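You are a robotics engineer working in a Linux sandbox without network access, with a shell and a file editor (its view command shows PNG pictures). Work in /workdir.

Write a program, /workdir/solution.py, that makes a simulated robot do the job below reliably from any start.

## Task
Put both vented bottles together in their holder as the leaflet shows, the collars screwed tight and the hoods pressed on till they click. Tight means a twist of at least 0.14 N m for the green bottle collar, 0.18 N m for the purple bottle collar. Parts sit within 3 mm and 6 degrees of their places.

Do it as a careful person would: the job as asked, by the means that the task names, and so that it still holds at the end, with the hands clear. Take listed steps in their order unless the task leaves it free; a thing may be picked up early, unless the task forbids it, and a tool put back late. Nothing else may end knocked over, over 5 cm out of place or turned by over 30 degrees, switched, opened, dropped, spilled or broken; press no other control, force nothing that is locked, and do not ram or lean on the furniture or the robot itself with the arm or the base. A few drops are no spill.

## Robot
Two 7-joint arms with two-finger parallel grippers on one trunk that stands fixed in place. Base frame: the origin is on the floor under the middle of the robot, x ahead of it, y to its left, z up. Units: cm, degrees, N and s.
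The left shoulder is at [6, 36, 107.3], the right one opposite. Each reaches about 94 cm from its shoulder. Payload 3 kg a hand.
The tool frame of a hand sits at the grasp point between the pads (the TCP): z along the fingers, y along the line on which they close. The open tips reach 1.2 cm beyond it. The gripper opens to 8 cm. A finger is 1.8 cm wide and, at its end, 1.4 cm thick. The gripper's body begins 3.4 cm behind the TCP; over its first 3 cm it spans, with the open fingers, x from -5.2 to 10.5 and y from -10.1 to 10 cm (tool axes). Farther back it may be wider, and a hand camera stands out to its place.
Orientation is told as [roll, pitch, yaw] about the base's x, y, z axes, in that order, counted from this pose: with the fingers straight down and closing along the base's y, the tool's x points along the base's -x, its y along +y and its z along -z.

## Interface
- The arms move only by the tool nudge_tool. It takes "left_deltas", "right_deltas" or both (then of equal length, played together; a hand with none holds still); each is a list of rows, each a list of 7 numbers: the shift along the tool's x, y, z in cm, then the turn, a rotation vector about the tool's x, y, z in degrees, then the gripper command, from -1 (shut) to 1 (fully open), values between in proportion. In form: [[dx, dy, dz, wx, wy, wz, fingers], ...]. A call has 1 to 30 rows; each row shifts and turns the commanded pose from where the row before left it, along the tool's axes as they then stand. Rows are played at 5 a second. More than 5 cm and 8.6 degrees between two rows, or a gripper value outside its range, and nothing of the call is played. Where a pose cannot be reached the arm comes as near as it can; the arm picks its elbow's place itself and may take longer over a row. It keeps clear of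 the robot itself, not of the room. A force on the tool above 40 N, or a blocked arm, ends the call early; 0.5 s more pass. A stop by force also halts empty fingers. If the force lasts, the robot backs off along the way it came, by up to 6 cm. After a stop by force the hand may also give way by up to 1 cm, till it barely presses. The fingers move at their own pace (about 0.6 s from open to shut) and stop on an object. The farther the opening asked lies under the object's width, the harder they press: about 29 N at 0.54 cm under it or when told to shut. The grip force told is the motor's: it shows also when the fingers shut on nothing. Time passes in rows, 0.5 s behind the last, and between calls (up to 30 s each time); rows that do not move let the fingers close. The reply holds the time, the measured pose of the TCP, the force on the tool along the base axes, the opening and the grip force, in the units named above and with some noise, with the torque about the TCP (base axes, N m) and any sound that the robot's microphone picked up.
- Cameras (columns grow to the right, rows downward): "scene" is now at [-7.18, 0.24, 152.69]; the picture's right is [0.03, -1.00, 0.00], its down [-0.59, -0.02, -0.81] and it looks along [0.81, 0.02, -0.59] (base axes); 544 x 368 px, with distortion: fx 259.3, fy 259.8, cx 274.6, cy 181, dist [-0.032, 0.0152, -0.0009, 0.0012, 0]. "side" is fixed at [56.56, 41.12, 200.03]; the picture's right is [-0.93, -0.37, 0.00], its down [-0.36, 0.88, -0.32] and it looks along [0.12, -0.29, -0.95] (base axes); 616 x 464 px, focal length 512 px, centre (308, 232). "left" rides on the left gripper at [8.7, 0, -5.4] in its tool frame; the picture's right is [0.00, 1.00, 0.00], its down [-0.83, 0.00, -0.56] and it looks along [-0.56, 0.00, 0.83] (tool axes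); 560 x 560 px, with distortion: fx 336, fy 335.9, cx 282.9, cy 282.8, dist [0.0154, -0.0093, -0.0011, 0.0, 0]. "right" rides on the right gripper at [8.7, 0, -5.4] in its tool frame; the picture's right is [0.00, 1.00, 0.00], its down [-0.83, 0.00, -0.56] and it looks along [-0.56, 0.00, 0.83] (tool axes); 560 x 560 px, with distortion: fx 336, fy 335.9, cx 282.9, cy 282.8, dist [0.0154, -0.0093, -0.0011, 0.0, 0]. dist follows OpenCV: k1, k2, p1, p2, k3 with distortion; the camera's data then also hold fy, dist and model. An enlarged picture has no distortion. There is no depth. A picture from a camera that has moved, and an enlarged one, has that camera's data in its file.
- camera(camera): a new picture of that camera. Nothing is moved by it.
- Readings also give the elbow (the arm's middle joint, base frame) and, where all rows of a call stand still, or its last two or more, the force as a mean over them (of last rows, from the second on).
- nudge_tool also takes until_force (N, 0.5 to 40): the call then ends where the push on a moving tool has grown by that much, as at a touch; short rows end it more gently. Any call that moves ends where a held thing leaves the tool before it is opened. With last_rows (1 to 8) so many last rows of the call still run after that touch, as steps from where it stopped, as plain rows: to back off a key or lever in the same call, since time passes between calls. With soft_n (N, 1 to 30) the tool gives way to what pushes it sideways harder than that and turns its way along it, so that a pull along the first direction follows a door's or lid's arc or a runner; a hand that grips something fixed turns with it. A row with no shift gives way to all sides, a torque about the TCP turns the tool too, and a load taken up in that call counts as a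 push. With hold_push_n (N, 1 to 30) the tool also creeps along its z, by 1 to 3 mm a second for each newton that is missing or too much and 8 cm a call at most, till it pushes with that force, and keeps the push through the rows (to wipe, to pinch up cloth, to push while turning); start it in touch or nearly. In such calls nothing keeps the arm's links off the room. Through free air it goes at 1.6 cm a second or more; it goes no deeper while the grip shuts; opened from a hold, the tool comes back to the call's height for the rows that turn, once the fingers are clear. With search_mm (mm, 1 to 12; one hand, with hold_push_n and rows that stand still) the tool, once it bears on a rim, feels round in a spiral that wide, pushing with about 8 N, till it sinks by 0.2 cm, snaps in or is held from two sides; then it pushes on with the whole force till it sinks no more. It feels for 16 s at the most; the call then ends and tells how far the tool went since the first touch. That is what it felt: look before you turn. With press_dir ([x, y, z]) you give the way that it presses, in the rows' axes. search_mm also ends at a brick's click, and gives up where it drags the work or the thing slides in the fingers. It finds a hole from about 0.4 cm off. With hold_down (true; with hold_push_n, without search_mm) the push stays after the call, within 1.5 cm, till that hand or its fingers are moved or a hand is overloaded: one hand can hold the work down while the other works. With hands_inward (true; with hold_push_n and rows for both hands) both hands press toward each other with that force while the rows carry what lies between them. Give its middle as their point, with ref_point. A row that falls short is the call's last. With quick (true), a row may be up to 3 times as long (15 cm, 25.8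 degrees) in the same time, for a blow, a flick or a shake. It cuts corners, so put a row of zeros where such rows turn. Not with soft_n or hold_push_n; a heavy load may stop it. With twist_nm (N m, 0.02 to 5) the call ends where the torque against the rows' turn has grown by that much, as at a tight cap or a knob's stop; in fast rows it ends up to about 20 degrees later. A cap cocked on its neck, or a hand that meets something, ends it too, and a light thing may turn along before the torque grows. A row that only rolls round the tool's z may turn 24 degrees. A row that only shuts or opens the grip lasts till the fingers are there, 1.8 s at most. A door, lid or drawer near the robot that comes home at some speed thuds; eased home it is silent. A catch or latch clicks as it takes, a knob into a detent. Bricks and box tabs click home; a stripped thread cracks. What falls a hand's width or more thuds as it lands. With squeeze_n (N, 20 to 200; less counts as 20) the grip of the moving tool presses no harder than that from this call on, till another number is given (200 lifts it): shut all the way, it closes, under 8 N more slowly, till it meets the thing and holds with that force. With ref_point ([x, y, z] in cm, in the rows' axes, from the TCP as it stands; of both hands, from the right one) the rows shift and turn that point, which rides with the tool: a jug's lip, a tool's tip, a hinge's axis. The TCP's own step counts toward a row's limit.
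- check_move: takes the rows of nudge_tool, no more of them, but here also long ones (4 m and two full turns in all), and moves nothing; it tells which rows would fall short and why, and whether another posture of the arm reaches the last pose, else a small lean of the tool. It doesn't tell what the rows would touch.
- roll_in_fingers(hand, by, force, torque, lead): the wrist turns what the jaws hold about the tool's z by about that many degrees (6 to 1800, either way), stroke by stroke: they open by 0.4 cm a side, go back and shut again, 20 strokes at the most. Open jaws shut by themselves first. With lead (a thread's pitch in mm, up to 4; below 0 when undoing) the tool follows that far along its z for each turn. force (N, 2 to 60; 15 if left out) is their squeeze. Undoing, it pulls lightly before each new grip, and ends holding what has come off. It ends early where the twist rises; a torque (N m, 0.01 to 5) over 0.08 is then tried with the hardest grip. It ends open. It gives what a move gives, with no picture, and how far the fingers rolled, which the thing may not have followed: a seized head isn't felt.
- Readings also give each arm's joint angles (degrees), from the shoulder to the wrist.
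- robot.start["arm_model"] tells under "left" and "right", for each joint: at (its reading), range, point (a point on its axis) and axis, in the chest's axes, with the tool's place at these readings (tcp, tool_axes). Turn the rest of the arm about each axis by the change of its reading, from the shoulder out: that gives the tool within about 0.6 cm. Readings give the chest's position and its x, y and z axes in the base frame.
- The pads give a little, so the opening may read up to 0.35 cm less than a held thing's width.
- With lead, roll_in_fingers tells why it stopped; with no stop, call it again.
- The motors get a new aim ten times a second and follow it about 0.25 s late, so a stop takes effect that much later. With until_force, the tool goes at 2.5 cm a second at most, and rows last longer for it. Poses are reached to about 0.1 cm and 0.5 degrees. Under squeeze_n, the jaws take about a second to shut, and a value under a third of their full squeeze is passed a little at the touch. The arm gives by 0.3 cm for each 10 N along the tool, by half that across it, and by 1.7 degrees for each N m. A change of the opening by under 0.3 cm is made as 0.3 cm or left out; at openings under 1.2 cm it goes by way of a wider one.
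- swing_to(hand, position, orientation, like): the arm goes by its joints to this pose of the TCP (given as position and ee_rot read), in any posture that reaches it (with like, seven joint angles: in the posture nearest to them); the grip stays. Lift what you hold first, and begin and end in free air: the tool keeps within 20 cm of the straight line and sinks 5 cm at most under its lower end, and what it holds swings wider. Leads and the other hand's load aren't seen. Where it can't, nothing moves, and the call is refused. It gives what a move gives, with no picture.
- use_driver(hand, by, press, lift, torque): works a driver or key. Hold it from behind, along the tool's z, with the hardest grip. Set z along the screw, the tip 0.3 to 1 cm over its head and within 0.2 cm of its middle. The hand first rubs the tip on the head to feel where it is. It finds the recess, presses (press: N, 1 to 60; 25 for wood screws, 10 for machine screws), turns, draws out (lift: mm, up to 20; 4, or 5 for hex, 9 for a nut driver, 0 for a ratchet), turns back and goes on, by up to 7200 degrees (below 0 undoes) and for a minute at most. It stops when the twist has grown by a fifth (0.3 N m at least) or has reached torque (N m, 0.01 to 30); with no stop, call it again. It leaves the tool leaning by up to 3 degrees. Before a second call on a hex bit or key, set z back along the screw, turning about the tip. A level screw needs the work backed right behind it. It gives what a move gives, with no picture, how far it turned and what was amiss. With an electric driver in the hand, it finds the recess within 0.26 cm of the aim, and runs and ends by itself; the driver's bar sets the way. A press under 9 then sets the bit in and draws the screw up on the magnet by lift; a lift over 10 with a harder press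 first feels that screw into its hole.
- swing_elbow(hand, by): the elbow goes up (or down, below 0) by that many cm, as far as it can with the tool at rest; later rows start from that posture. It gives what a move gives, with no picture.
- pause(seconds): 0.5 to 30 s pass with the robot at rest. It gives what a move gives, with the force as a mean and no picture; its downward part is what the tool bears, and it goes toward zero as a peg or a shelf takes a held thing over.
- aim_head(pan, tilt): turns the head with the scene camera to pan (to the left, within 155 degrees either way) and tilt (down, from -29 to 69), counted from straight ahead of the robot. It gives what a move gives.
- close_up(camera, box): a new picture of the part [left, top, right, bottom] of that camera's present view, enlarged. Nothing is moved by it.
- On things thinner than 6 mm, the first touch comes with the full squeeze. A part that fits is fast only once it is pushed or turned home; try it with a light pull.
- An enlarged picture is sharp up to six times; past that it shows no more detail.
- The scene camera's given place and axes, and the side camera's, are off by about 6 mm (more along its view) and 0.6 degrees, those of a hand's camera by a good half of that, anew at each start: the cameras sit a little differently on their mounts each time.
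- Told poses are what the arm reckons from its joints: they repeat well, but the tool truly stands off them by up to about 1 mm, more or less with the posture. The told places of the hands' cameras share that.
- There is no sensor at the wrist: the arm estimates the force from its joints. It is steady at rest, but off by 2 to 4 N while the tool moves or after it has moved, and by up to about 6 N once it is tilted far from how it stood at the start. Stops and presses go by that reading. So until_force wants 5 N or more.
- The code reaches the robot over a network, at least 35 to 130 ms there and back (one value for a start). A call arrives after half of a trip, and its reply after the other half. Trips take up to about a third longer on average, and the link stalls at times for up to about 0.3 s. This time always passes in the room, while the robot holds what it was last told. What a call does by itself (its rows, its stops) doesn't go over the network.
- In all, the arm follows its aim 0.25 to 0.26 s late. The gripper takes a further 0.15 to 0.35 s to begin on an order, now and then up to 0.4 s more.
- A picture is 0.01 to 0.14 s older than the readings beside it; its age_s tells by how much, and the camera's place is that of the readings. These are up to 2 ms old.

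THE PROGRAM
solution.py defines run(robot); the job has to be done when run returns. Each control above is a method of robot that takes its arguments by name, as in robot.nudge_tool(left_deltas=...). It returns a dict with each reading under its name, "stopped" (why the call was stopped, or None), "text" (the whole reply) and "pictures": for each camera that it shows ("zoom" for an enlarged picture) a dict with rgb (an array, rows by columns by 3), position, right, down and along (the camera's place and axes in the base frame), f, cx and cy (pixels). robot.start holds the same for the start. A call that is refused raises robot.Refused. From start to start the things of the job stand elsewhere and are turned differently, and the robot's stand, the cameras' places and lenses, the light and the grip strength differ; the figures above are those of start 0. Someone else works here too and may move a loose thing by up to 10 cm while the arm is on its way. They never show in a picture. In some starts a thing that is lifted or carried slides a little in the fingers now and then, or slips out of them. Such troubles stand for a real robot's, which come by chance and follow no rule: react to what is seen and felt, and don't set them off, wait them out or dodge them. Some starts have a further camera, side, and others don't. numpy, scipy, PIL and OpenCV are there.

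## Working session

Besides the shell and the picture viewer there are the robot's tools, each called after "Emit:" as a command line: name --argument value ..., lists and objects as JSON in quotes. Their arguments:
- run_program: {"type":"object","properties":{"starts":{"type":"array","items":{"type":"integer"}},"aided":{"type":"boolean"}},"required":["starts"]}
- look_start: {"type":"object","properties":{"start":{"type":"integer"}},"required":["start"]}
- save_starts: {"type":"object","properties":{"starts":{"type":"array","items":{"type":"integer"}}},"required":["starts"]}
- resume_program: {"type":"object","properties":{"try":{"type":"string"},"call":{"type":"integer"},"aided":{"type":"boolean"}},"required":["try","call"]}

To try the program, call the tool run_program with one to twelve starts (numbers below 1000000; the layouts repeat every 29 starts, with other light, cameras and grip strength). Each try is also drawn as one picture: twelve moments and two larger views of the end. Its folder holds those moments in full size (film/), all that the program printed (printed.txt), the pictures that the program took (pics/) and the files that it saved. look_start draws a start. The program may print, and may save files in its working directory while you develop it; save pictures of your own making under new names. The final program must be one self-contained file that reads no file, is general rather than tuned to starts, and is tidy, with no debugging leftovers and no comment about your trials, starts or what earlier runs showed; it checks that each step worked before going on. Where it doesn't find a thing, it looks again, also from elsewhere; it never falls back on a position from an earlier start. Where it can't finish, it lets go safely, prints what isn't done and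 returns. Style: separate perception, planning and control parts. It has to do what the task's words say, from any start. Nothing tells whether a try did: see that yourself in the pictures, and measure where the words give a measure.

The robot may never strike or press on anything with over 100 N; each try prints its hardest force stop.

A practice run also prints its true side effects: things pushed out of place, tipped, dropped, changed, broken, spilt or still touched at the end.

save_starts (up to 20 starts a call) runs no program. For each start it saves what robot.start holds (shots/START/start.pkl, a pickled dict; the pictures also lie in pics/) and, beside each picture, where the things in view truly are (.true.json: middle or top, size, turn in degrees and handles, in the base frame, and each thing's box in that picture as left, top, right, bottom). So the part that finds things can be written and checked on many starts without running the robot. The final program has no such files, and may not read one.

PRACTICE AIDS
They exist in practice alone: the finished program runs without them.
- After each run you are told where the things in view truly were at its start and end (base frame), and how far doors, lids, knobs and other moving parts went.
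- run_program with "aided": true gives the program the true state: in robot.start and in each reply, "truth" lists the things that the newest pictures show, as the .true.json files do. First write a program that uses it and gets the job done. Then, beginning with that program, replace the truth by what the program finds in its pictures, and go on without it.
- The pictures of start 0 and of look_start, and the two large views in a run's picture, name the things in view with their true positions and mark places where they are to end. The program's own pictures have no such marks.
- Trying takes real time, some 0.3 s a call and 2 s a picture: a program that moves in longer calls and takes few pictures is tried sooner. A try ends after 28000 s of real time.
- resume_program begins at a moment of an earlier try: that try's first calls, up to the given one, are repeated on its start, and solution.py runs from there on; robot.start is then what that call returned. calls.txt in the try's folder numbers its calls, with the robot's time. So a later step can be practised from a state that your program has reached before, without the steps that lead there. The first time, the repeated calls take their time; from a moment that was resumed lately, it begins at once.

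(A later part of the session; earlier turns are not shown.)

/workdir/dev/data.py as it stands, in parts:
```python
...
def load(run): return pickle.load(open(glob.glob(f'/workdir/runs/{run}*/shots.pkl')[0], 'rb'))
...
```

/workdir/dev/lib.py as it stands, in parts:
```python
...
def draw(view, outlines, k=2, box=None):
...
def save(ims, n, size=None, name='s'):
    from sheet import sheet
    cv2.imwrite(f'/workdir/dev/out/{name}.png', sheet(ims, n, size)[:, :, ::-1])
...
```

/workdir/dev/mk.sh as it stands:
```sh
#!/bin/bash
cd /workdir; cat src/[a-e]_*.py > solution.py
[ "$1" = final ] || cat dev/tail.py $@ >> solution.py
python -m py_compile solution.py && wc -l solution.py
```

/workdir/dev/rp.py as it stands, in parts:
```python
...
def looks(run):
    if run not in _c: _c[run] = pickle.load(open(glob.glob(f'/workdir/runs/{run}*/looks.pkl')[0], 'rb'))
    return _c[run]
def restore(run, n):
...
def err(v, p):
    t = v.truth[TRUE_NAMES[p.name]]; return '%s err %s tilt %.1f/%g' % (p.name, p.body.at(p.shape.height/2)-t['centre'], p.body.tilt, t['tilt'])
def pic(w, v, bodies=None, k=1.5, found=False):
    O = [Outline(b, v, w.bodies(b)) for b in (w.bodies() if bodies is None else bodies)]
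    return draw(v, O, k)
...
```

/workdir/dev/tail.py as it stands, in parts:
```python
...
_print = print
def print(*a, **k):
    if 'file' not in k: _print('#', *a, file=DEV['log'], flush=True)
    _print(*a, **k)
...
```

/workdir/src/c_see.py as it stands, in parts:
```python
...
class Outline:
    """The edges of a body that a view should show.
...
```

Emit:
run_program --starts '[0,3]' --aided true

```text
start 0: the program ran to its end; ended at 250 s after 172 calls; force stops 0; side effects: feed short collar is still touched; picture: runs/019_start0/film.png
truly, at the start (base frame, cm): twin bottle holder middle [75.0, 1.8, 92.8], turned -65.0 degrees; tall vented bottle middle [76.0, 28.5, 98.1], turned -91.0 degrees; wide vent tube middle [76.6, 36.5, 98.1], turned 179.0 degrees; wide latex teat middle [68.4, 20.6, 93.4], turned 179.0 degrees; short vented bottle middle [78.7, -25.6, 96.6], turned -85.0 degrees; narrow vent tube middle [79.9, -33.6, 96.6], turned -175.0 degrees; narrow latex teat middle [70.5, -18.4, 93.4], turned -175.0 degrees; green bottle collar middle [75.9, 20.0, 92.5], turned 179.0 degrees; green teat hood middle [68.0, 28.6, 93.6], turned 179.0 degrees; purple bottle collar middle [77.9, -17.2, 92.5], turned -175.0 degrees; purple teat hood middle [70.7, -26.4, 93.6], turned -175.0 degrees; short bottle rack middle [74.6, -25.5, 94.7], turned -85.0 degrees; tall bottle rack middle [72.0, 28.0, 96.2], turned -91.0 degrees
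truly, at the end (base frame, cm): twin bottle holder middle [74.9, 1.8, 92.8], turned -65.0 degrees; tall vented bottle middle [72.7, 6.5, 98.5], turned -81.0 degrees; wide vent tube middle [72.6, 6.4, 101.0], turned 148.0 degrees; wide latex teat middle [72.7, 6.4, 107.5], turned 141.0 degrees; short vented bottle middle [77.1, -3.0, 106.1], turned -96.0 degrees; narrow vent tube middle [77.2, -3.0, 108.6], turned -158.0 degrees; narrow latex teat middle [77.1, -3.0, 113.6], turned -134.0 degrees; green bottle collar middle [75.9, 20.0, 92.5], turned 179.0 degrees; green teat hood middle [68.0, 28.6, 93.6], turned 179.0 degrees; purple bottle collar middle [77.1, -3.1, 111.8], turned -108.0 degrees; purple teat hood middle [70.7, -26.4, 93.6], turned -175.0 degrees; puree pot middle [93.0, 5.0, 93.5], turned -90.0 degrees; coffee bean dish middle [94.0, -18.0, 93.3], turned -90.0 degrees; short bottle rack middle [74.6, -25.5, 94.7], turned -85.0 degrees; water jug middle [105.0, -5.0, 97.0], turned 0.0 degrees; tall bottle rack middle [72.0, 28.0, 96.2], turned -91.0 degrees
   short -0.24 [-1.8  1.7  0.3]
   seated purple bottle aside 0.03 high -0.09 tilt 0.3
   short -0.17 [2.4 0.2 2.9]
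   seated green bottle aside 0.01 high 0.02 tilt 0.2
   short 0.05 [-2.5  0.   3.6]
   seated purple vent aside 0.01 high 0.07 tilt 0.3
   short -0.04 [1.8 1.5 1.9]
   seated green vent aside 0.10 high 0.02 tilt 0.2
   short 0.22 [-3.  -0.5 -0.6]
   seated purple teat aside 0.11 high -0.01 tilt 0.3
   short 0.17 [1.6 2.2 0.6]
   seated green teat aside 0.08 high 0.01 tilt 0.4
   short -0.16 [-4.   1.2 -0.1]
   seated purple collar aside 0.63 high -0.43 tilt 2.1
trouble: the holder is not where it was
Not done: the holder is not where it was
calls 172 pics 55 real 305 cpu 26

start 3: the program ran to its end; ended at 182 s after 135 calls; force stops 0; side effects: none; picture: runs/019_start3/film.png
truly, at the start (base frame, cm): twin bottle holder middle [78.8, 1.5, 92.8], turned -74.0 degrees; tall vented bottle middle [74.9, 28.1, 98.1], turned -93.0 degrees; wide vent tube middle [75.8, 36.0, 98.1], turned 177.0 degrees; wide latex teat middle [67.1, 20.4, 93.4], turned 177.0 degrees; short vented bottle middle [80.2, -25.0, 96.6], turned -88.0 degrees; narrow vent tube middle [81.0, -33.0, 96.6], turned -178.0 degrees; narrow latex teat middle [72.4, -17.3, 93.4], turned -178.0 degrees; green bottle collar middle [74.5, 19.6, 92.5], turned 177.0 degrees; green teat hood middle [66.9, 28.4, 93.6], turned 177.0 degrees; purple bottle collar middle [79.8, -16.5, 92.5], turned -178.0 degrees; purple teat hood middle [72.2, -25.3, 93.6], turned -178.0 degrees; short bottle rack middle [76.2, -24.7, 94.7], turned -88.0 degrees; tall bottle rack middle [70.9, 27.7, 96.2], turned -93.0 degrees
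truly, at the end (base frame, cm): twin bottle holder middle [78.7, 1.5, 92.8], turned -74.0 degrees; tall vented bottle middle [77.3, 6.5, 98.5], turned -73.0 degrees; wide vent tube middle [77.2, 6.5, 101.0], turned 157.0 degrees; wide latex teat middle [67.1, 20.4, 93.4], turned 177.0 degrees; short vented bottle middle [80.1, -3.5, 97.0], turned -74.0 degrees; narrow vent tube middle [80.2, -3.4, 99.5], turned -154.0 degrees; narrow latex teat middle [79.2, -4.4, 105.1], turned -123.0 degrees; green bottle collar middle [74.5, 19.6, 92.5], turned 177.0 degrees; green teat hood middle [66.9, 28.4, 93.6], turned 177.0 degrees; purple bottle collar middle [79.8, -16.5, 92.5], turned -178.0 degrees; purple teat hood middle [72.2, -25.3, 93.6], turned -178.0 degrees; puree pot middle [93.0, 5.0, 93.5], turned -90.0 degrees; coffee bean dish middle [94.0, -18.0, 93.3], turned -90.0 degrees; short bottle rack middle [76.2, -24.7, 94.7], turned -88.0 degrees; water jug middle [105.0, -5.0, 97.0], turned 0.0 degrees; dark coffee pod middle [91.0, -34.0, 92.3], turned -90.0 degrees
   short -0.16 [-0.8  0.9  4.2]
   seated purple bottle aside 0.07 high -0.01 tilt 0.1
   short -0.15 [-0.4 -1.7  2. ]
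   seated green bottle aside 0.09 high -0.01 tilt 0.4
   short 0.09 [-1.3  0.   5.9]
   seated purple vent aside 0.10 high 0.05 tilt 0.7
   short -0.01 [ 0.6 -1.9  3. ]
   seated green vent aside 0.10 high 0.00 tilt 0.1
   short -0.04 [-0.9 -1.1  3.1]
   seated purple teat aside 0.48 high 0.63 tilt 3.0
trouble: no hand can take the purple teat
trouble: no hand can take the purple teat
Not done: gave up
calls 135 pics 39 real 220 cpu 24
```

```bash
cd /workdir; tail -n 32 runs/019_start0/trace.txt | cut -c1-260; echo; tail -n 26 runs/019_start3/trace.txt | cut -c1-260
```

```text
154 r 4  [76.81, -3.32, 109.65] [ -1. -33.  55.] F [-0.5, -1.5, 0.9] Tz 0.17 w 4.3 29.1 
155 camera {'camera': 'right'}
     see_held purple collar True err [ 0.31  0.57 -0.46] tilt 0.3/13 q 0.41 0.2s
     see_stack True err [ 0.07  0.15 -0.01] tilt 0.2/0 q 0.75 0.0s
156 r 1  [76.71, -3.61, 109.66] [ -1. -33.  55.] F [-0.2, -1.3, 0.6] Tz 0.15 w 4.3 29.3 
157 r 5 {'until_force': 8} [76.64, -3.75, 105.57] [ -1. -33.  55.] F [-4.3, 0.7, -0.6] Tz -0.04 w 4.3 28.7 
158 r 1 {'until_force': 8} [76.64, -3.61, 105.69] [ -1. -33.  55.] F [-4.0, 0.5, -0.6] Tz -0.01 w 4.3 28.7 
159 r 7 {'until_force': 6} [76.66, -3.69, 103.79] [ -1. -33.  55.] F [-4.0, 1.2, -0.1] Tz -0.12 w 4.3 29.2 STOP stopped in row 7 (right hand): the force on the tool changed by as much as was asked; the 
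#    short -0.16 [-4.   1.2 -0.1]
160 r 1  [76.65, -3.69, 103.78] [ -1. -33.  55.] F [-4.1, 1.1, -1.1] Tz -0.12 w 5.5 0.0 
161 r 2  [76.65, -3.69, 106.82] [ -1. -33.  55.] F [-2.8, 0.3, -2.1] Tz -0.14 w 5.5 0.1 
162 camera {'camera': 'right'}
     see_stack True err [0.1  0.12 0.03] tilt 0.5/0 q 0.83 0.0s
     see_seated purple collar [ 0.63 -0.43  2.14] err [ 0.5   0.54 -0.45] tilt 1.7/0 yaw -83 bottle -71 z 101.6 q 0.35 0.1s
#    seated purple collar aside 0.63 high -0.43 tilt 2.1
163 r 5  [77.46, -2.99, 112.2] [ -1. -28.  75.] F [-0.7, -0.4, -1.7] Tz 0.19 w 5.5 0.0 
164 camera {'camera': 'right'}
     see_again purple collar True err [ 0.14  0.36 -0.26] tilt 1.4/0 q 0.42 0.1s
165 r 4 {'until_force': 10} [77.2, -2.67, 106.27] [ -0. -28.  76.] F [-3.2, 0.8, 0.8] Tz -0.06 w 5.5 0.0 
166 camera {'camera': 'right'}
     see_again purple collar True err [ 0.06  0.08 -0.04] tilt 0.3/0 q 0.55 0.1s
167 r 3 {'until_force': 10} [77.08, -3.09, 103.66] [ -0. -28.  75.] F [-1.3, 0.5, -1.7] Tz 0.01 w 5.5 0.0 
168 camera {'camera': 'right'}
     see_again purple collar True err [ 0.05  0.08 -0.05] tilt 0.2/0 q 0.56 0.1s
169 r 1 {'squeeze_n': 60} [77.09, -3.08, 103.62] [ -0. -28.  75.] F [-1.1, 0.6, -1.6] Tz 0.05 w 4.31 29.1 
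170 r 2  [77.09, -3.04, 105.61] [ -0. -28.  75.] F [-1.6, 0.8, -2.3] Tz 0.04 w 4.31 29.0 
171 r 6  [77.0, -3.17, 112.66] [  0. -29.  50.] F [-1.4, 0.1, -0.9] Tz 0.23 w 4.31 29.0 
172 camera {'camera': 'right'}
     see_held purple collar True err [ 0.07  0.12 -0.16] tilt 1.9/1 q 0.70 0.0s
     see_stack False err [ 0.1   0.12 -9.07] tilt 0.5/1 q 0.00 0.0s
# trouble: the holder is not where it was
# Not done: the holder is not where it was

121 r 10  [80.07, -3.47, 110.1] [ -0. -20.  40.] F [0.9, -0.9, 0.3] Tz 0.04 w 2.05 2.2 
122 camera {'camera': 'right'}
     see_held purple teat True err [ 0.39  0.33 -0.24] tilt 5.2/1 q 0.56 0.2s
     see_stack True err [ 0.02  0.07 -0.06] tilt 0.1/0 q 0.72 0.0s
123 r 3  [79.6, -3.85, 107.17] [  0. -15.  40.] F [-0.6, 0.4, 1.2] Tz -0.04 w 2.05 2.8 
124 r 1  [79.65, -3.87, 107.14] [  0. -14.  40.] F [-0.2, 0.4, 1.0] Tz -0.05 w 2.05 2.5 
125 r 1  [79.7, -3.99, 107.29] [  0. -14.  40.] F [-0.5, -0.2, 1.6] Tz -0.1 w 2.05 2.4 
126 r 1  [79.65, -3.88, 107.28] [  1. -15.  40.] F [-0.5, 0.0, 1.0] Tz -0.09 w 2.05 2.6 
127 camera {'camera': 'right'}
     see_held purple teat True err [ 0.35  0.4  -0.32] tilt 1.3/6 q 0.60 0.0s
     see_stack True err [ 0.04  0.08 -0.04] tilt 0.1/0 q 0.73 0.0s
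128 r 1  [79.62, -3.88, 107.3] [  0. -16.  40.] F [-0.3, 0.2, 1.6] Tz 0.0 w 2.05 2.4 
129 r 1 {'until_force': 8} [79.66, -3.84, 106.59] [  0. -16.  40.] F [0.5, 0.5, 0.9] Tz 0.01 w 2.05 2.6 
130 r 1 {'until_force': 8} [79.65, -3.94, 106.66] [  1. -16.  40.] F [-0.1, 0.4, 1.1] Tz 0.01 w 2.05 2.0 
131 r 7 {'until_force': 6} [79.59, -3.98, 104.91] [  0. -16.  40.] F [-0.9, -1.1, 3.1] Tz -0.09 w 2.05 2.7 
#    short -0.04 [-0.9 -1.1  3.1]
132 r 1  [79.6, -4.0, 104.86] [  0. -16.  40.] F [-0.2, 0.6, 0.9] Tz -0.11 w 3.38 0.1 
133 r 2  [79.62, -3.91, 107.66] [  0. -16.  40.] F [-2.1, 0.2, -0.2] Tz -0.06 w 3.38 0.1 
134 r 1  [79.62, -4.01, 107.9] [  0. -16.  40.] F [-1.2, -0.8, -0.6] Tz -0.05 w 3.38 0.1 
135 camera {'camera': 'right'}
     see_stack True err [ 0.07  0.06 -0.02] tilt 0.3/0 q 0.71 0.0s
     see_seated purple teat [0.48 0.63 3.02] err [ 0.59  0.62 -0.1 ] tilt 2.9/32 yaw -123 bottle -74 z 102.2 q 0.37 0.1s
#    seated purple teat aside 0.48 high 0.63 tilt 3.0
# trouble: no hand can take the purple teat
# trouble: no hand can take the purple teat
# Not done: gave up
```

View /workdir/runs/019_start0/film.png

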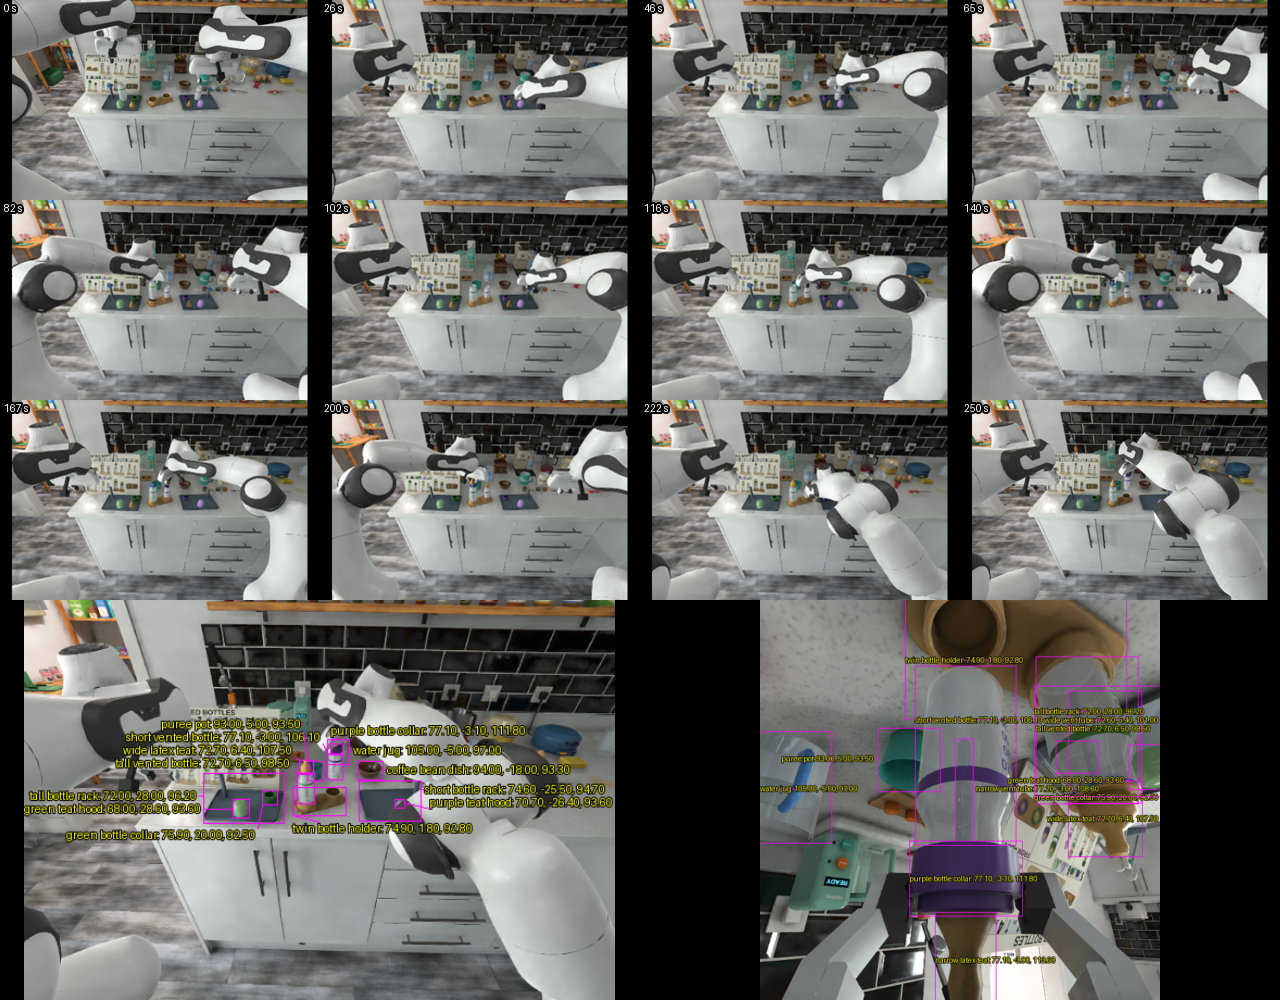

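```bash
cd /workdir; sed -n '/^1[34][0-9] /,/^156/p' runs/019_start0/trace.txt | tail -n 32 | cut -c1-200; echo; grep -B22 -A1 '^122 camera' runs/019_start3/trace.txt | cut -c1-200; python - <<'E'
exec(open('/workdir/dev/rp.py').read().split("if __name__")[0])
print(sorted(looks('019_start0')), sorted(looks('019_start3')))
ims=[]
for run,n in (('019_start0',155),('019_start0',162),('019_start3',122),('019_start3',127),('019_start3',135)):
    w,v,P=restore(run,n); ims.append(pic(w,v))
save(ims,3,560)
E
```

```text
136 l 1  [72.27, 6.7, 109.99] [ -1. -13. -25.] F [1.6, 0.4, -0.6] Tz 0.02 w 2.97 2.1 
137 l 1 {'until_force': 8} [72.3, 6.62, 109.49] [ -1. -13. -25.] F [0.2, 1.0, 0.2] Tz 0.08 w 2.97 2.3 
138 l 7 {'until_force': 6} [72.29, 6.55, 107.94] [ -0. -13. -25.] F [1.6, 2.2, 0.6] Tz -0.22 w 3.16 7.8 STOP stopped in row 7 (left hand): the force on the tool changed by as much as was asked; the c
#    short 0.17 [1.6 2.2 0.6]
139 l 1  [72.26, 6.56, 107.83] [ -0. -13. -25.] F [1.8, 2.5, 0.1] Tz 0.03 w 4.36 0.0 
140 l 2  [72.28, 6.63, 110.91] [ -0. -13. -25.] F [0.4, 1.0, -1.2] Tz -0.08 w 4.36 0.1 
141 camera {'camera': 'left'}
     see_stack True err [ 0.11 -0.04  0.03] tilt 0.1/0 q 0.74 0.0s
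     see_seated green teat [0.08 0.01 0.36] err [ 0.05 -0.01 -0.06] tilt 0.2/0 yaw 141 bottle -81 z 105.5 q 0.89 0.1s
#    seated green teat aside 0.08 high 0.01 tilt 0.4
142 l 12  [48.04, 38.07, 118.04] [ -0. -15.   0.] F [2.0, 2.7, 0.2] Tz 0.21 w 4.36 0.0 
143 r 10  [74.26, -14.85, 112.15] [ -0. -20. -35.] F [-3.7, 0.4, 1.1] Tz 0.34 w 5.46 0.0 
144 camera {'camera': 'right'}
     see_again purple collar True err [ 0.1  -0.01 -0.07] tilt 0.2/0 q 0.85 0.0s
145 r 11 {'until_force': 10} [78.02, -17.08, 96.29] [  0. -20. -35.] F [-1.0, 0.9, -0.3] Tz 0.35 w 5.46 0.0 
146 r 1 {'until_force': 10} [77.91, -17.16, 96.3] [  0. -20. -35.] F [-1.2, 1.0, -0.8] Tz 0.29 w 5.46 0.1 
147 camera {'camera': 'right'}
     see_again purple collar True err [ 0.04 -0.   -0.05] tilt 0.1/0 q 0.84 0.1s
148 r 3 {'until_force': 10} [77.84, -17.19, 93.39] [ -0. -20. -35.] F [-1.6, 1.0, -2.0] Tz 0.41 w 5.46 0.0 
149 camera {'camera': 'right'}
     see_again purple collar True err [ 0.06 -0.   -0.05] tilt 0.1/0 q 0.74 0.1s
150 r 1 {'squeeze_n': 60} [77.83, -17.17, 93.39] [ -0. -20. -35.] F [-1.5, 0.9, -1.7] Tz 0.43 w 4.3 29.2 
151 r 2  [77.83, -17.18, 95.4] [ -0. -20. -35.] F [-1.3, 1.0, -1.0] Tz 0.29 w 4.3 29.1 
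152 r 17  [76.96, -3.02, 112.67] [ -1. -20.  55.] F [-2.5, 0.7, -0.4] Tz 0.11 w 4.3 29.5 
153 camera {'camera': 'right'}
     see_held purple collar True err [ 0.1   0.21 -0.5 ] tilt 12.3/1 q 0.40 0.2s
     see_stack True err [ 0.07  0.15 -0.03] tilt 0.5/0 q 0.68 0.0s
154 r 4  [76.81, -3.32, 109.65] [ -1. -33.  55.] F [-0.5, -1.5, 0.9] Tz 0.17 w 4.3 29.1 
155 camera {'camera': 'right'}
     see_held purple collar True err [ 0.31  0.57 -0.46] tilt 0.3/13 q 0.41 0.2s
     see_stack True err [ 0.07  0.15 -0.01] tilt 0.2/0 q 0.75 0.0s
156 r 1  [76.71, -3.61, 109.66] [ -1. -33.  55.] F [-0.2, -1.3, 0.6] Tz 0.15 w 4.3 29.3 

#    short -0.01 [ 0.6 -1.9  3. ]
107 l 1  [77.14, 6.62, 107.2] [ -0. -20. -20.] F [-0.4, -2.2, -0.6] Tz -0.15 w 3.41 0.1 
108 l 2  [77.1, 6.65, 109.93] [ -0. -20. -20.] F [0.6, -2.3, -1.1] Tz -0.14 w 3.41 0.1 
109 l 1  [77.12, 6.62, 110.19] [ -0. -20. -20.] F [0.2, -2.3, -0.5] Tz -0.11 w 3.41 0.1 
110 camera {'camera': 'left'}
     see_stack True err [0.   0.12 0.13] tilt 0.2/0 q 0.75 0.1s
     see_seated green vent [0.1  0.   0.11] err [0.   0.13 0.08] tilt 0.3/0 yaw 157 bottle -73 z 95.2 q 0.93 0.1s
#    seated green vent aside 0.10 high 0.00 tilt 0.1
111 l 12  [47.83, 37.82, 117.95] [ -0. -16.   0.] F [0.1, -1.6, -0.2] Tz -0.1 w 3.41 0.0 
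112 r 9  [68.96, -17.1, 109.54] [ -0. -20.  -5.] F [-0.7, 0.9, 0.8] Tz -0.05 w 3.35 0.1 
113 camera {'camera': 'right'}
     see_again purple teat True err [-0.13 -0.01  0.04] tilt 0.4/0 q 0.80 0.0s
114 r 8 {'until_force': 10} [72.22, -17.3, 98.24] [  0. -20.  -5.] F [-0.5, 0.9, 0.9] Tz -0.04 w 3.35 0.1 
115 camera {'camera': 'right'}
     see_again purple teat True err [-0.04 -0.04 -0.03] tilt 0.1/0 q 0.89 0.0s
116 r 4 {'until_force': 10} [72.2, -17.27, 93.34] [  0. -20.  -5.] F [-0.3, 0.9, 0.2] Tz 0.01 w 3.35 0.1 
117 camera {'camera': 'right'}
     see_again purple teat True err [-0.04 -0.04 -0.05] tilt 0.2/0 q 0.83 0.1s
118 r 1 {'squeeze_n': 20} [72.21, -17.27, 93.35] [  0. -20.  -5.] F [-0.3, 0.9, 0.4] Tz 0.01 w 2.0 5.0 
119 r 2  [72.18, -17.25, 93.69] [  0. -20.  -5.] F [-0.6, 0.3, -0.2] Tz -0.07 w 1.6 18.6 STOP stopped in row 1 (right hand): the held thing left the tool; the commanded pose is now the
120 r 2  [72.18, -17.3, 95.39] [  0. -20.  -5.] F [-1.0, -0.4, -1.7] Tz -0.07 w 2.05 2.3 
121 r 10  [80.07, -3.47, 110.1] [ -0. -20.  40.] F [0.9, -0.9, 0.3] Tz 0.04 w 2.05 2.2 
122 camera {'camera': 'right'}
     see_held purple teat True err [ 0.39  0.33 -0.24] tilt 5.2/1 q 0.56 0.2s
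[2, 4, 6, 8, 10, 13, 15, 17, 19, 21, 23, 25, 27, 31, 33, 40, 43, 45, 47, 51, 53, 56, 63, 66, 68, 71, 75, 77, 84, 87, 89, 91, 95, 102, 105, 107, 109, 113, 116, 124, 127, 129, 131, 135, 141, 144, 147, 149, 153, 155, 162, 164, 166, 168, 172] [2, 4, 6, 8, 10, 13, 15, 17, 19, 21, 23, 25, 27, 31, 34, 43, 47, 49, 51, 55, 59, 65, 69, 72, 74, 78, 81, 88, 91, 94, 96, 100, 110, 113, 115, 117, 122, 127, 135]
```

View /workdir/dev/out/s.png

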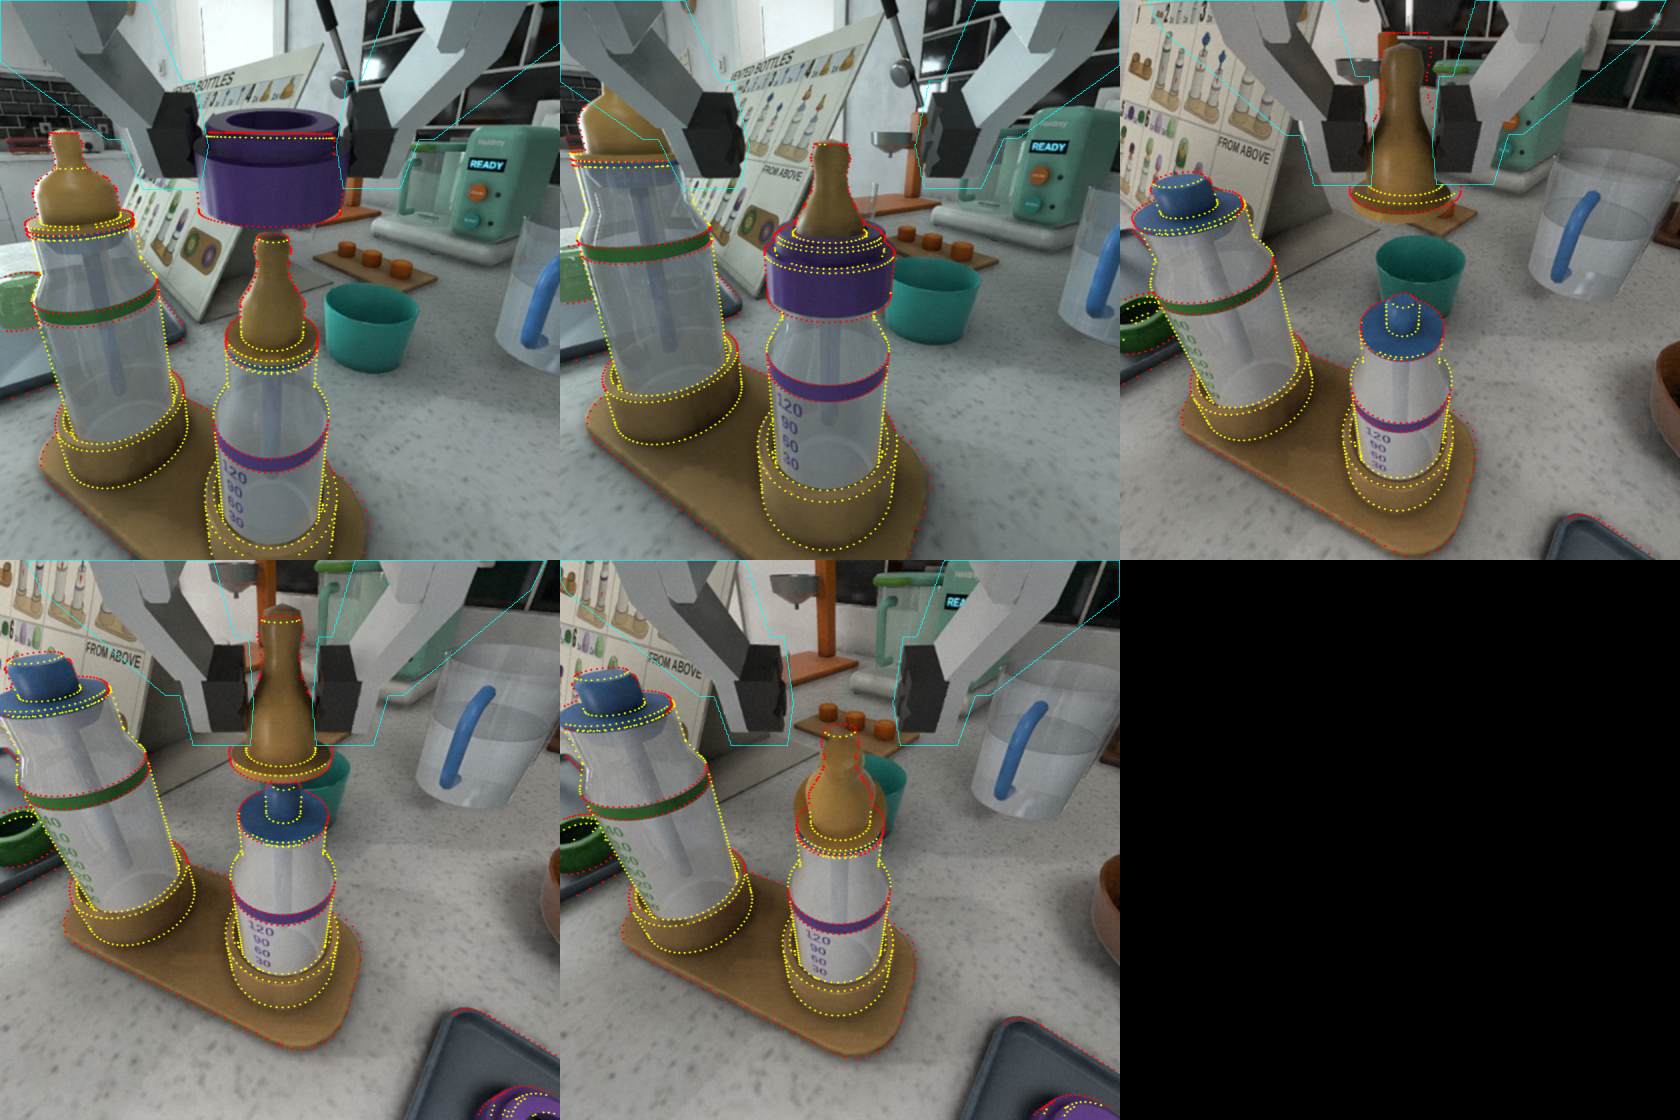

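```bash
cd /workdir; grep -A9 "squeeze_n': 20" runs/019_start0/trace.txt | cut -c1-170; python - <<'E'
exec(open('/workdir/dev/rp.py').read().split("if __name__")[0])
ims=[]
for run,n in (('019_start0',109),('019_start0',113),('019_start0',135),('019_start3',122),('019_start3',127),('019_start0',153)):
    w,v,P=restore(run,n)
    if v.load is None: continue
    print(n, err(v,v.load))
    ims.append(draw(v,[Outline(v.load.body,v)],3,(170,310,400,540)))
save(ims,3,560)
E
```

```text
110 r 1 {'squeeze_n': 20} [70.39, -18.41, 93.3] [  0. -20.  -6.] F [-1.2, 0.4, -1.5] Tz 0.4 w 1.62 15.8 STOP stopped in row 1 (right hand): the held thing left the tool; 
111 r 2  [70.38, -18.4, 95.31] [  0. -20.  -6.] F [-0.6, 1.0, 0.7] Tz 0.06 w 2.05 1.9 
112 r 11  [77.27, -2.95, 110.09] [ -0. -20.  50.] F [-0.9, -0.7, -1.1] Tz 0.21 w 2.05 2.5 
113 camera {'camera': 'right'}
     see_held purple teat True err [ 0.32  0.38 -0.34] tilt 5.7/0 q 0.58 0.2s
     see_stack True err [ 0.04  0.16 -0.17] tilt 0.1/0 q 0.72 0.0s
114 r 3  [76.75, -3.34, 107.12] [  1. -14.  50.] F [-1.1, 0.1, -1.4] Tz 0.21 w 2.05 1.8 
115 r 1  [76.86, -3.21, 107.21] [  0. -14.  50.] F [-0.9, 0.2, -1.9] Tz 0.04 w 2.05 2.0 
116 camera {'camera': 'right'}
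     see_held purple teat True err [ 0.31  0.39 -0.47] tilt 2.3/6 q 0.59 0.2s
--
132 l 1 {'squeeze_n': 20} [68.38, 20.61, 93.41] [ -0. -20.  20.] F [-0.7, 0.7, 0.6] Tz 0.13 w 2.98 2.7 STOP stopped in row 1 (left hand): the held thing left the tool; th
133 l 2  [68.36, 20.56, 95.42] [ -0. -20.  20.] F [-0.8, 3.5, -0.1] Tz -0.15 w 2.97 1.7 
134 l 10  [72.73, 6.48, 109.99] [  0. -20. -25.] F [-0.1, 2.0, -0.7] Tz -0.03 w 2.97 1.9 
135 camera {'camera': 'left'}
     see_held green teat True err [ 0.53 -0.2  -0.27] tilt 6.8/0 q 0.57 0.2s
     see_stack True err [ 0.15 -0.03  0.04] tilt 0.0/0 q 0.75 0.1s
136 l 1  [72.27, 6.7, 109.99] [ -1. -13. -25.] F [1.6, 0.4, -0.6] Tz 0.02 w 2.97 2.1 
137 l 1 {'until_force': 8} [72.3, 6.62, 109.49] [ -1. -13. -25.] F [0.2, 1.0, 0.2] Tz 0.08 w 2.97 2.3 
138 l 7 {'until_force': 6} [72.29, 6.55, 107.94] [ -0. -13. -25.] F [1.6, 2.2, 0.6] Tz -0.22 w 3.16 7.8 STOP stopped in row 7 (left hand): the force on the tool changed b
#    short 0.17 [1.6 2.2 0.6]
113 purple teat err [0.   0.07 0.23] tilt 0.2/0
135 green teat err [-0.02 -0.05 -0.06] tilt 0.4/0
122 purple teat err [ 0.03 -0.11  0.3 ] tilt 0.7/1
127 purple teat err [ 0.32  0.4  -0.32] tilt 0.4/6
153 purple collar err [ 0.01  0.11 -0.07] tilt 0.9/1
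```

View /workdir/dev/out/s.png

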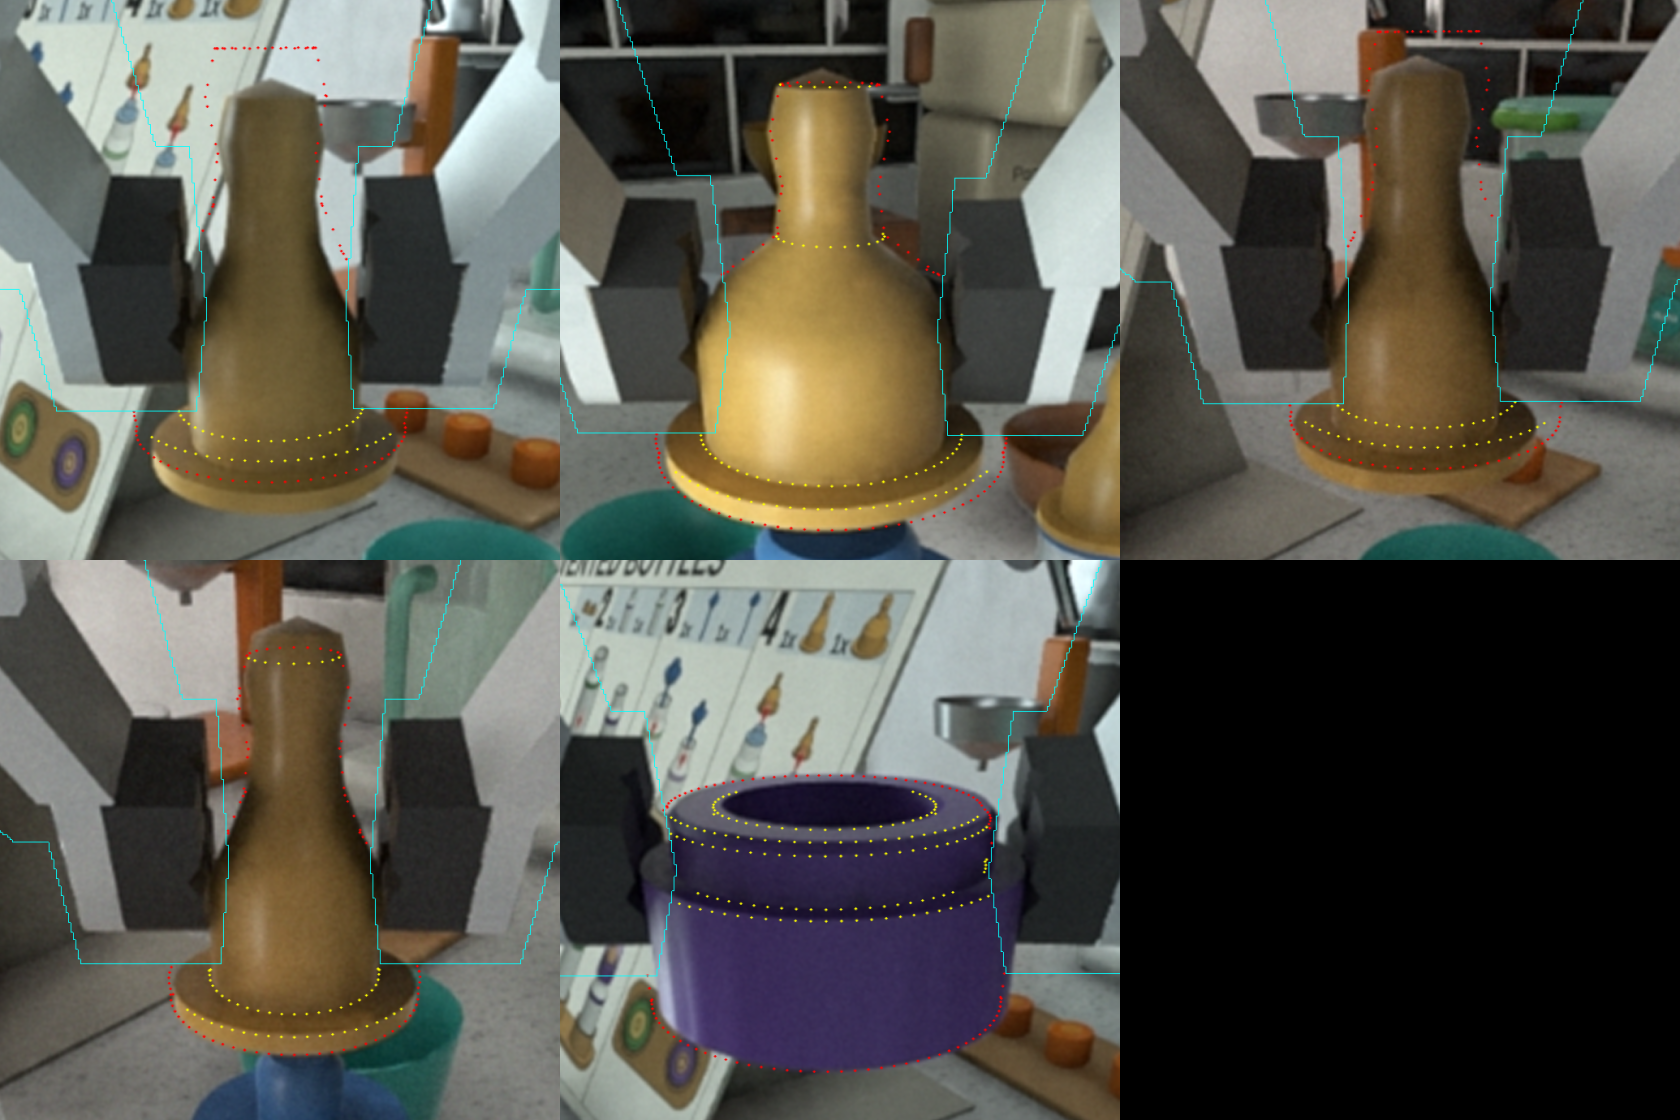

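```bash
cd /workdir; cat > dev/x1.py <<'E'

def run(robot):
    Z = [0]*6
    def step(w, n=1, **o):
        r = robot.nudge_tool(right_deltas=[Z + [w/4-1]]*n, **o)
        t = [t for t in r.get('truth') or [] if t['name']=='narrow latex teat']
        return '%.1f:%.2f/%.1f%s' % (r['time_s'], r['right_grip_width'], r['right_gripper_force'], '!' if r['stopped'] else '')
    for sq, ws in ((200, (2.0,)), (200, (2.15,)), (200, (1.8,)), (20, (2.15,)), (20, (2.5, 2.15)), (20, (2.0,)), (20, (1.7,)), (20, (0,)), (200, (0,))):
        out = []
        for w in ws: out.append(step(w, squeeze_n=sq))
        for k in range(4): out.append(step(w))
        _print(sq, ws, *out)
        if w == 0: cv2.imwrite('sq%d.png' % sq, robot.camera(camera='right')['pictures']['right']['rgb'][::-1, ::-1, ::-1])
        step(3.4); step(3.4)
E
dev/mk.sh dev/x1.py
```

```text
1412 solution.py
```

Emit:
resume_program --try "019_start3" --call 117 --aided true

```text
start 3: the program ran to its end; ended at 220 s after 66 calls; force stops 0; side effects: none; picture: runs/020_start3/film.png
truly, at the start (base frame, cm): twin bottle holder middle [78.8, 1.5, 92.8], turned -74.0 degrees; tall vented bottle middle [74.9, 28.1, 98.1], turned -93.0 degrees; wide vent tube middle [75.8, 36.0, 98.1], turned 177.0 degrees; wide latex teat middle [67.1, 20.4, 93.4], turned 177.0 degrees; short vented bottle middle [80.2, -25.0, 96.6], turned -88.0 degrees; narrow vent tube middle [81.0, -33.0, 96.6], turned -178.0 degrees; narrow latex teat middle [72.4, -17.3, 93.4], turned -178.0 degrees; green bottle collar middle [74.5, 19.6, 92.5], turned 177.0 degrees; green teat hood middle [66.9, 28.4, 93.6], turned 177.0 degrees; purple bottle collar middle [79.8, -16.5, 92.5], turned -178.0 degrees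; purple teat hood middle [72.2, -25.3, 93.6], turned -178.0 degrees; short bottle rack middle [76.2, -24.7, 94.7], turned -88.0 degrees; tall bottle rack middle [70.9, 27.7, 96.2], turned -93.0 degrees
truly, at the end (base frame, cm): twin bottle holder middle [78.7, 1.5, 92.8], turned -74.0 degrees; tall vented bottle middle [77.3, 6.5, 98.5], turned -73.0 degrees; wide vent tube middle [77.2, 6.5, 101.0], turned 157.0 degrees; wide latex teat middle [67.1, 20.4, 93.4], turned 177.0 degrees; short vented bottle middle [80.1, -3.5, 97.0], turned -74.0 degrees; narrow vent tube middle [80.1, -3.6, 99.5], turned -153.0 degrees; narrow latex teat middle [72.3, -17.2, 93.4], turned -170.0 degrees; green bottle collar middle [74.5, 19.6, 92.5], turned 177.0 degrees; green teat hood middle [66.9, 28.4, 93.6], turned 177.0 degrees; purple bottle collar middle [79.8, -16.5, 92.5], turned -178.0 degrees; purple teat hood middle [72.2, -25.3, 93.6], turned -178.0 degrees; short bottle rack middle [76.1, -24.7, 94.7], turned -88.0 degrees; coffee bean dish middle [94.0, -18.0, 93.3], turned -90.0 degrees; dark coffee pod middle [91.0, -34.0, 92.3], turned -90.0 degrees; mild coffee pod middle [91.0, -39.5, 92.3], turned -90.0 degrees; puree pot middle [93.0, 5.0, 93.5], turned -90.0 degrees
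200 (2.0,) 166.2:2.05/2.9 166.9:2.04/2.5 167.7:2.04/2.6 168.4:2.04/2.8 169.2:2.04/2.3
200 (2.15,) 171.8:2.18/1.2 172.5:2.18/1.1 173.2:2.18/1.5 174.1:2.18/1.4 174.9:2.18/1.0
200 (1.8,) 177.9:1.92/5.4 178.6:1.92/5.1 179.4:1.92/4.9 180.1:1.92/4.3 180.8:1.92/4.9
20 (2.15,) 184.0:2.17/1.4 184.6:2.17/1.7! 185.3:2.17/1.3 186.0:2.16/1.4 186.8:2.17/1.5
20 (2.5, 2.15) 189.4:2.47/0.1 190.6:2.04/2.4 191.3:2.03/2.9 192.1:2.03/2.9 192.8:2.03/2.7 193.6:2.03/2.7
20 (2.0,) 196.4:2.02/4.5 196.9:1.98/3.6! 197.6:1.98/3.7 198.3:1.98/3.3 199.1:1.98/3.5
20 (1.7,) 202.9:1.64/0.4 203.3:1.83/5.1! 204.0:1.85/6.5 204.8:1.85/6.1 205.5:1.85/6.4
20 (0,) 208.9:1.69/14.9 209.7:1.59/18.4 210.4:1.59/18.3 211.1:1.59/18.9 211.9:1.59/18.9
200 (0,) 214.9:1.47/31.7 215.7:1.47/32.0 216.4:1.46/32.3 217.1:1.46/31.7 217.9:1.46/31.5
```

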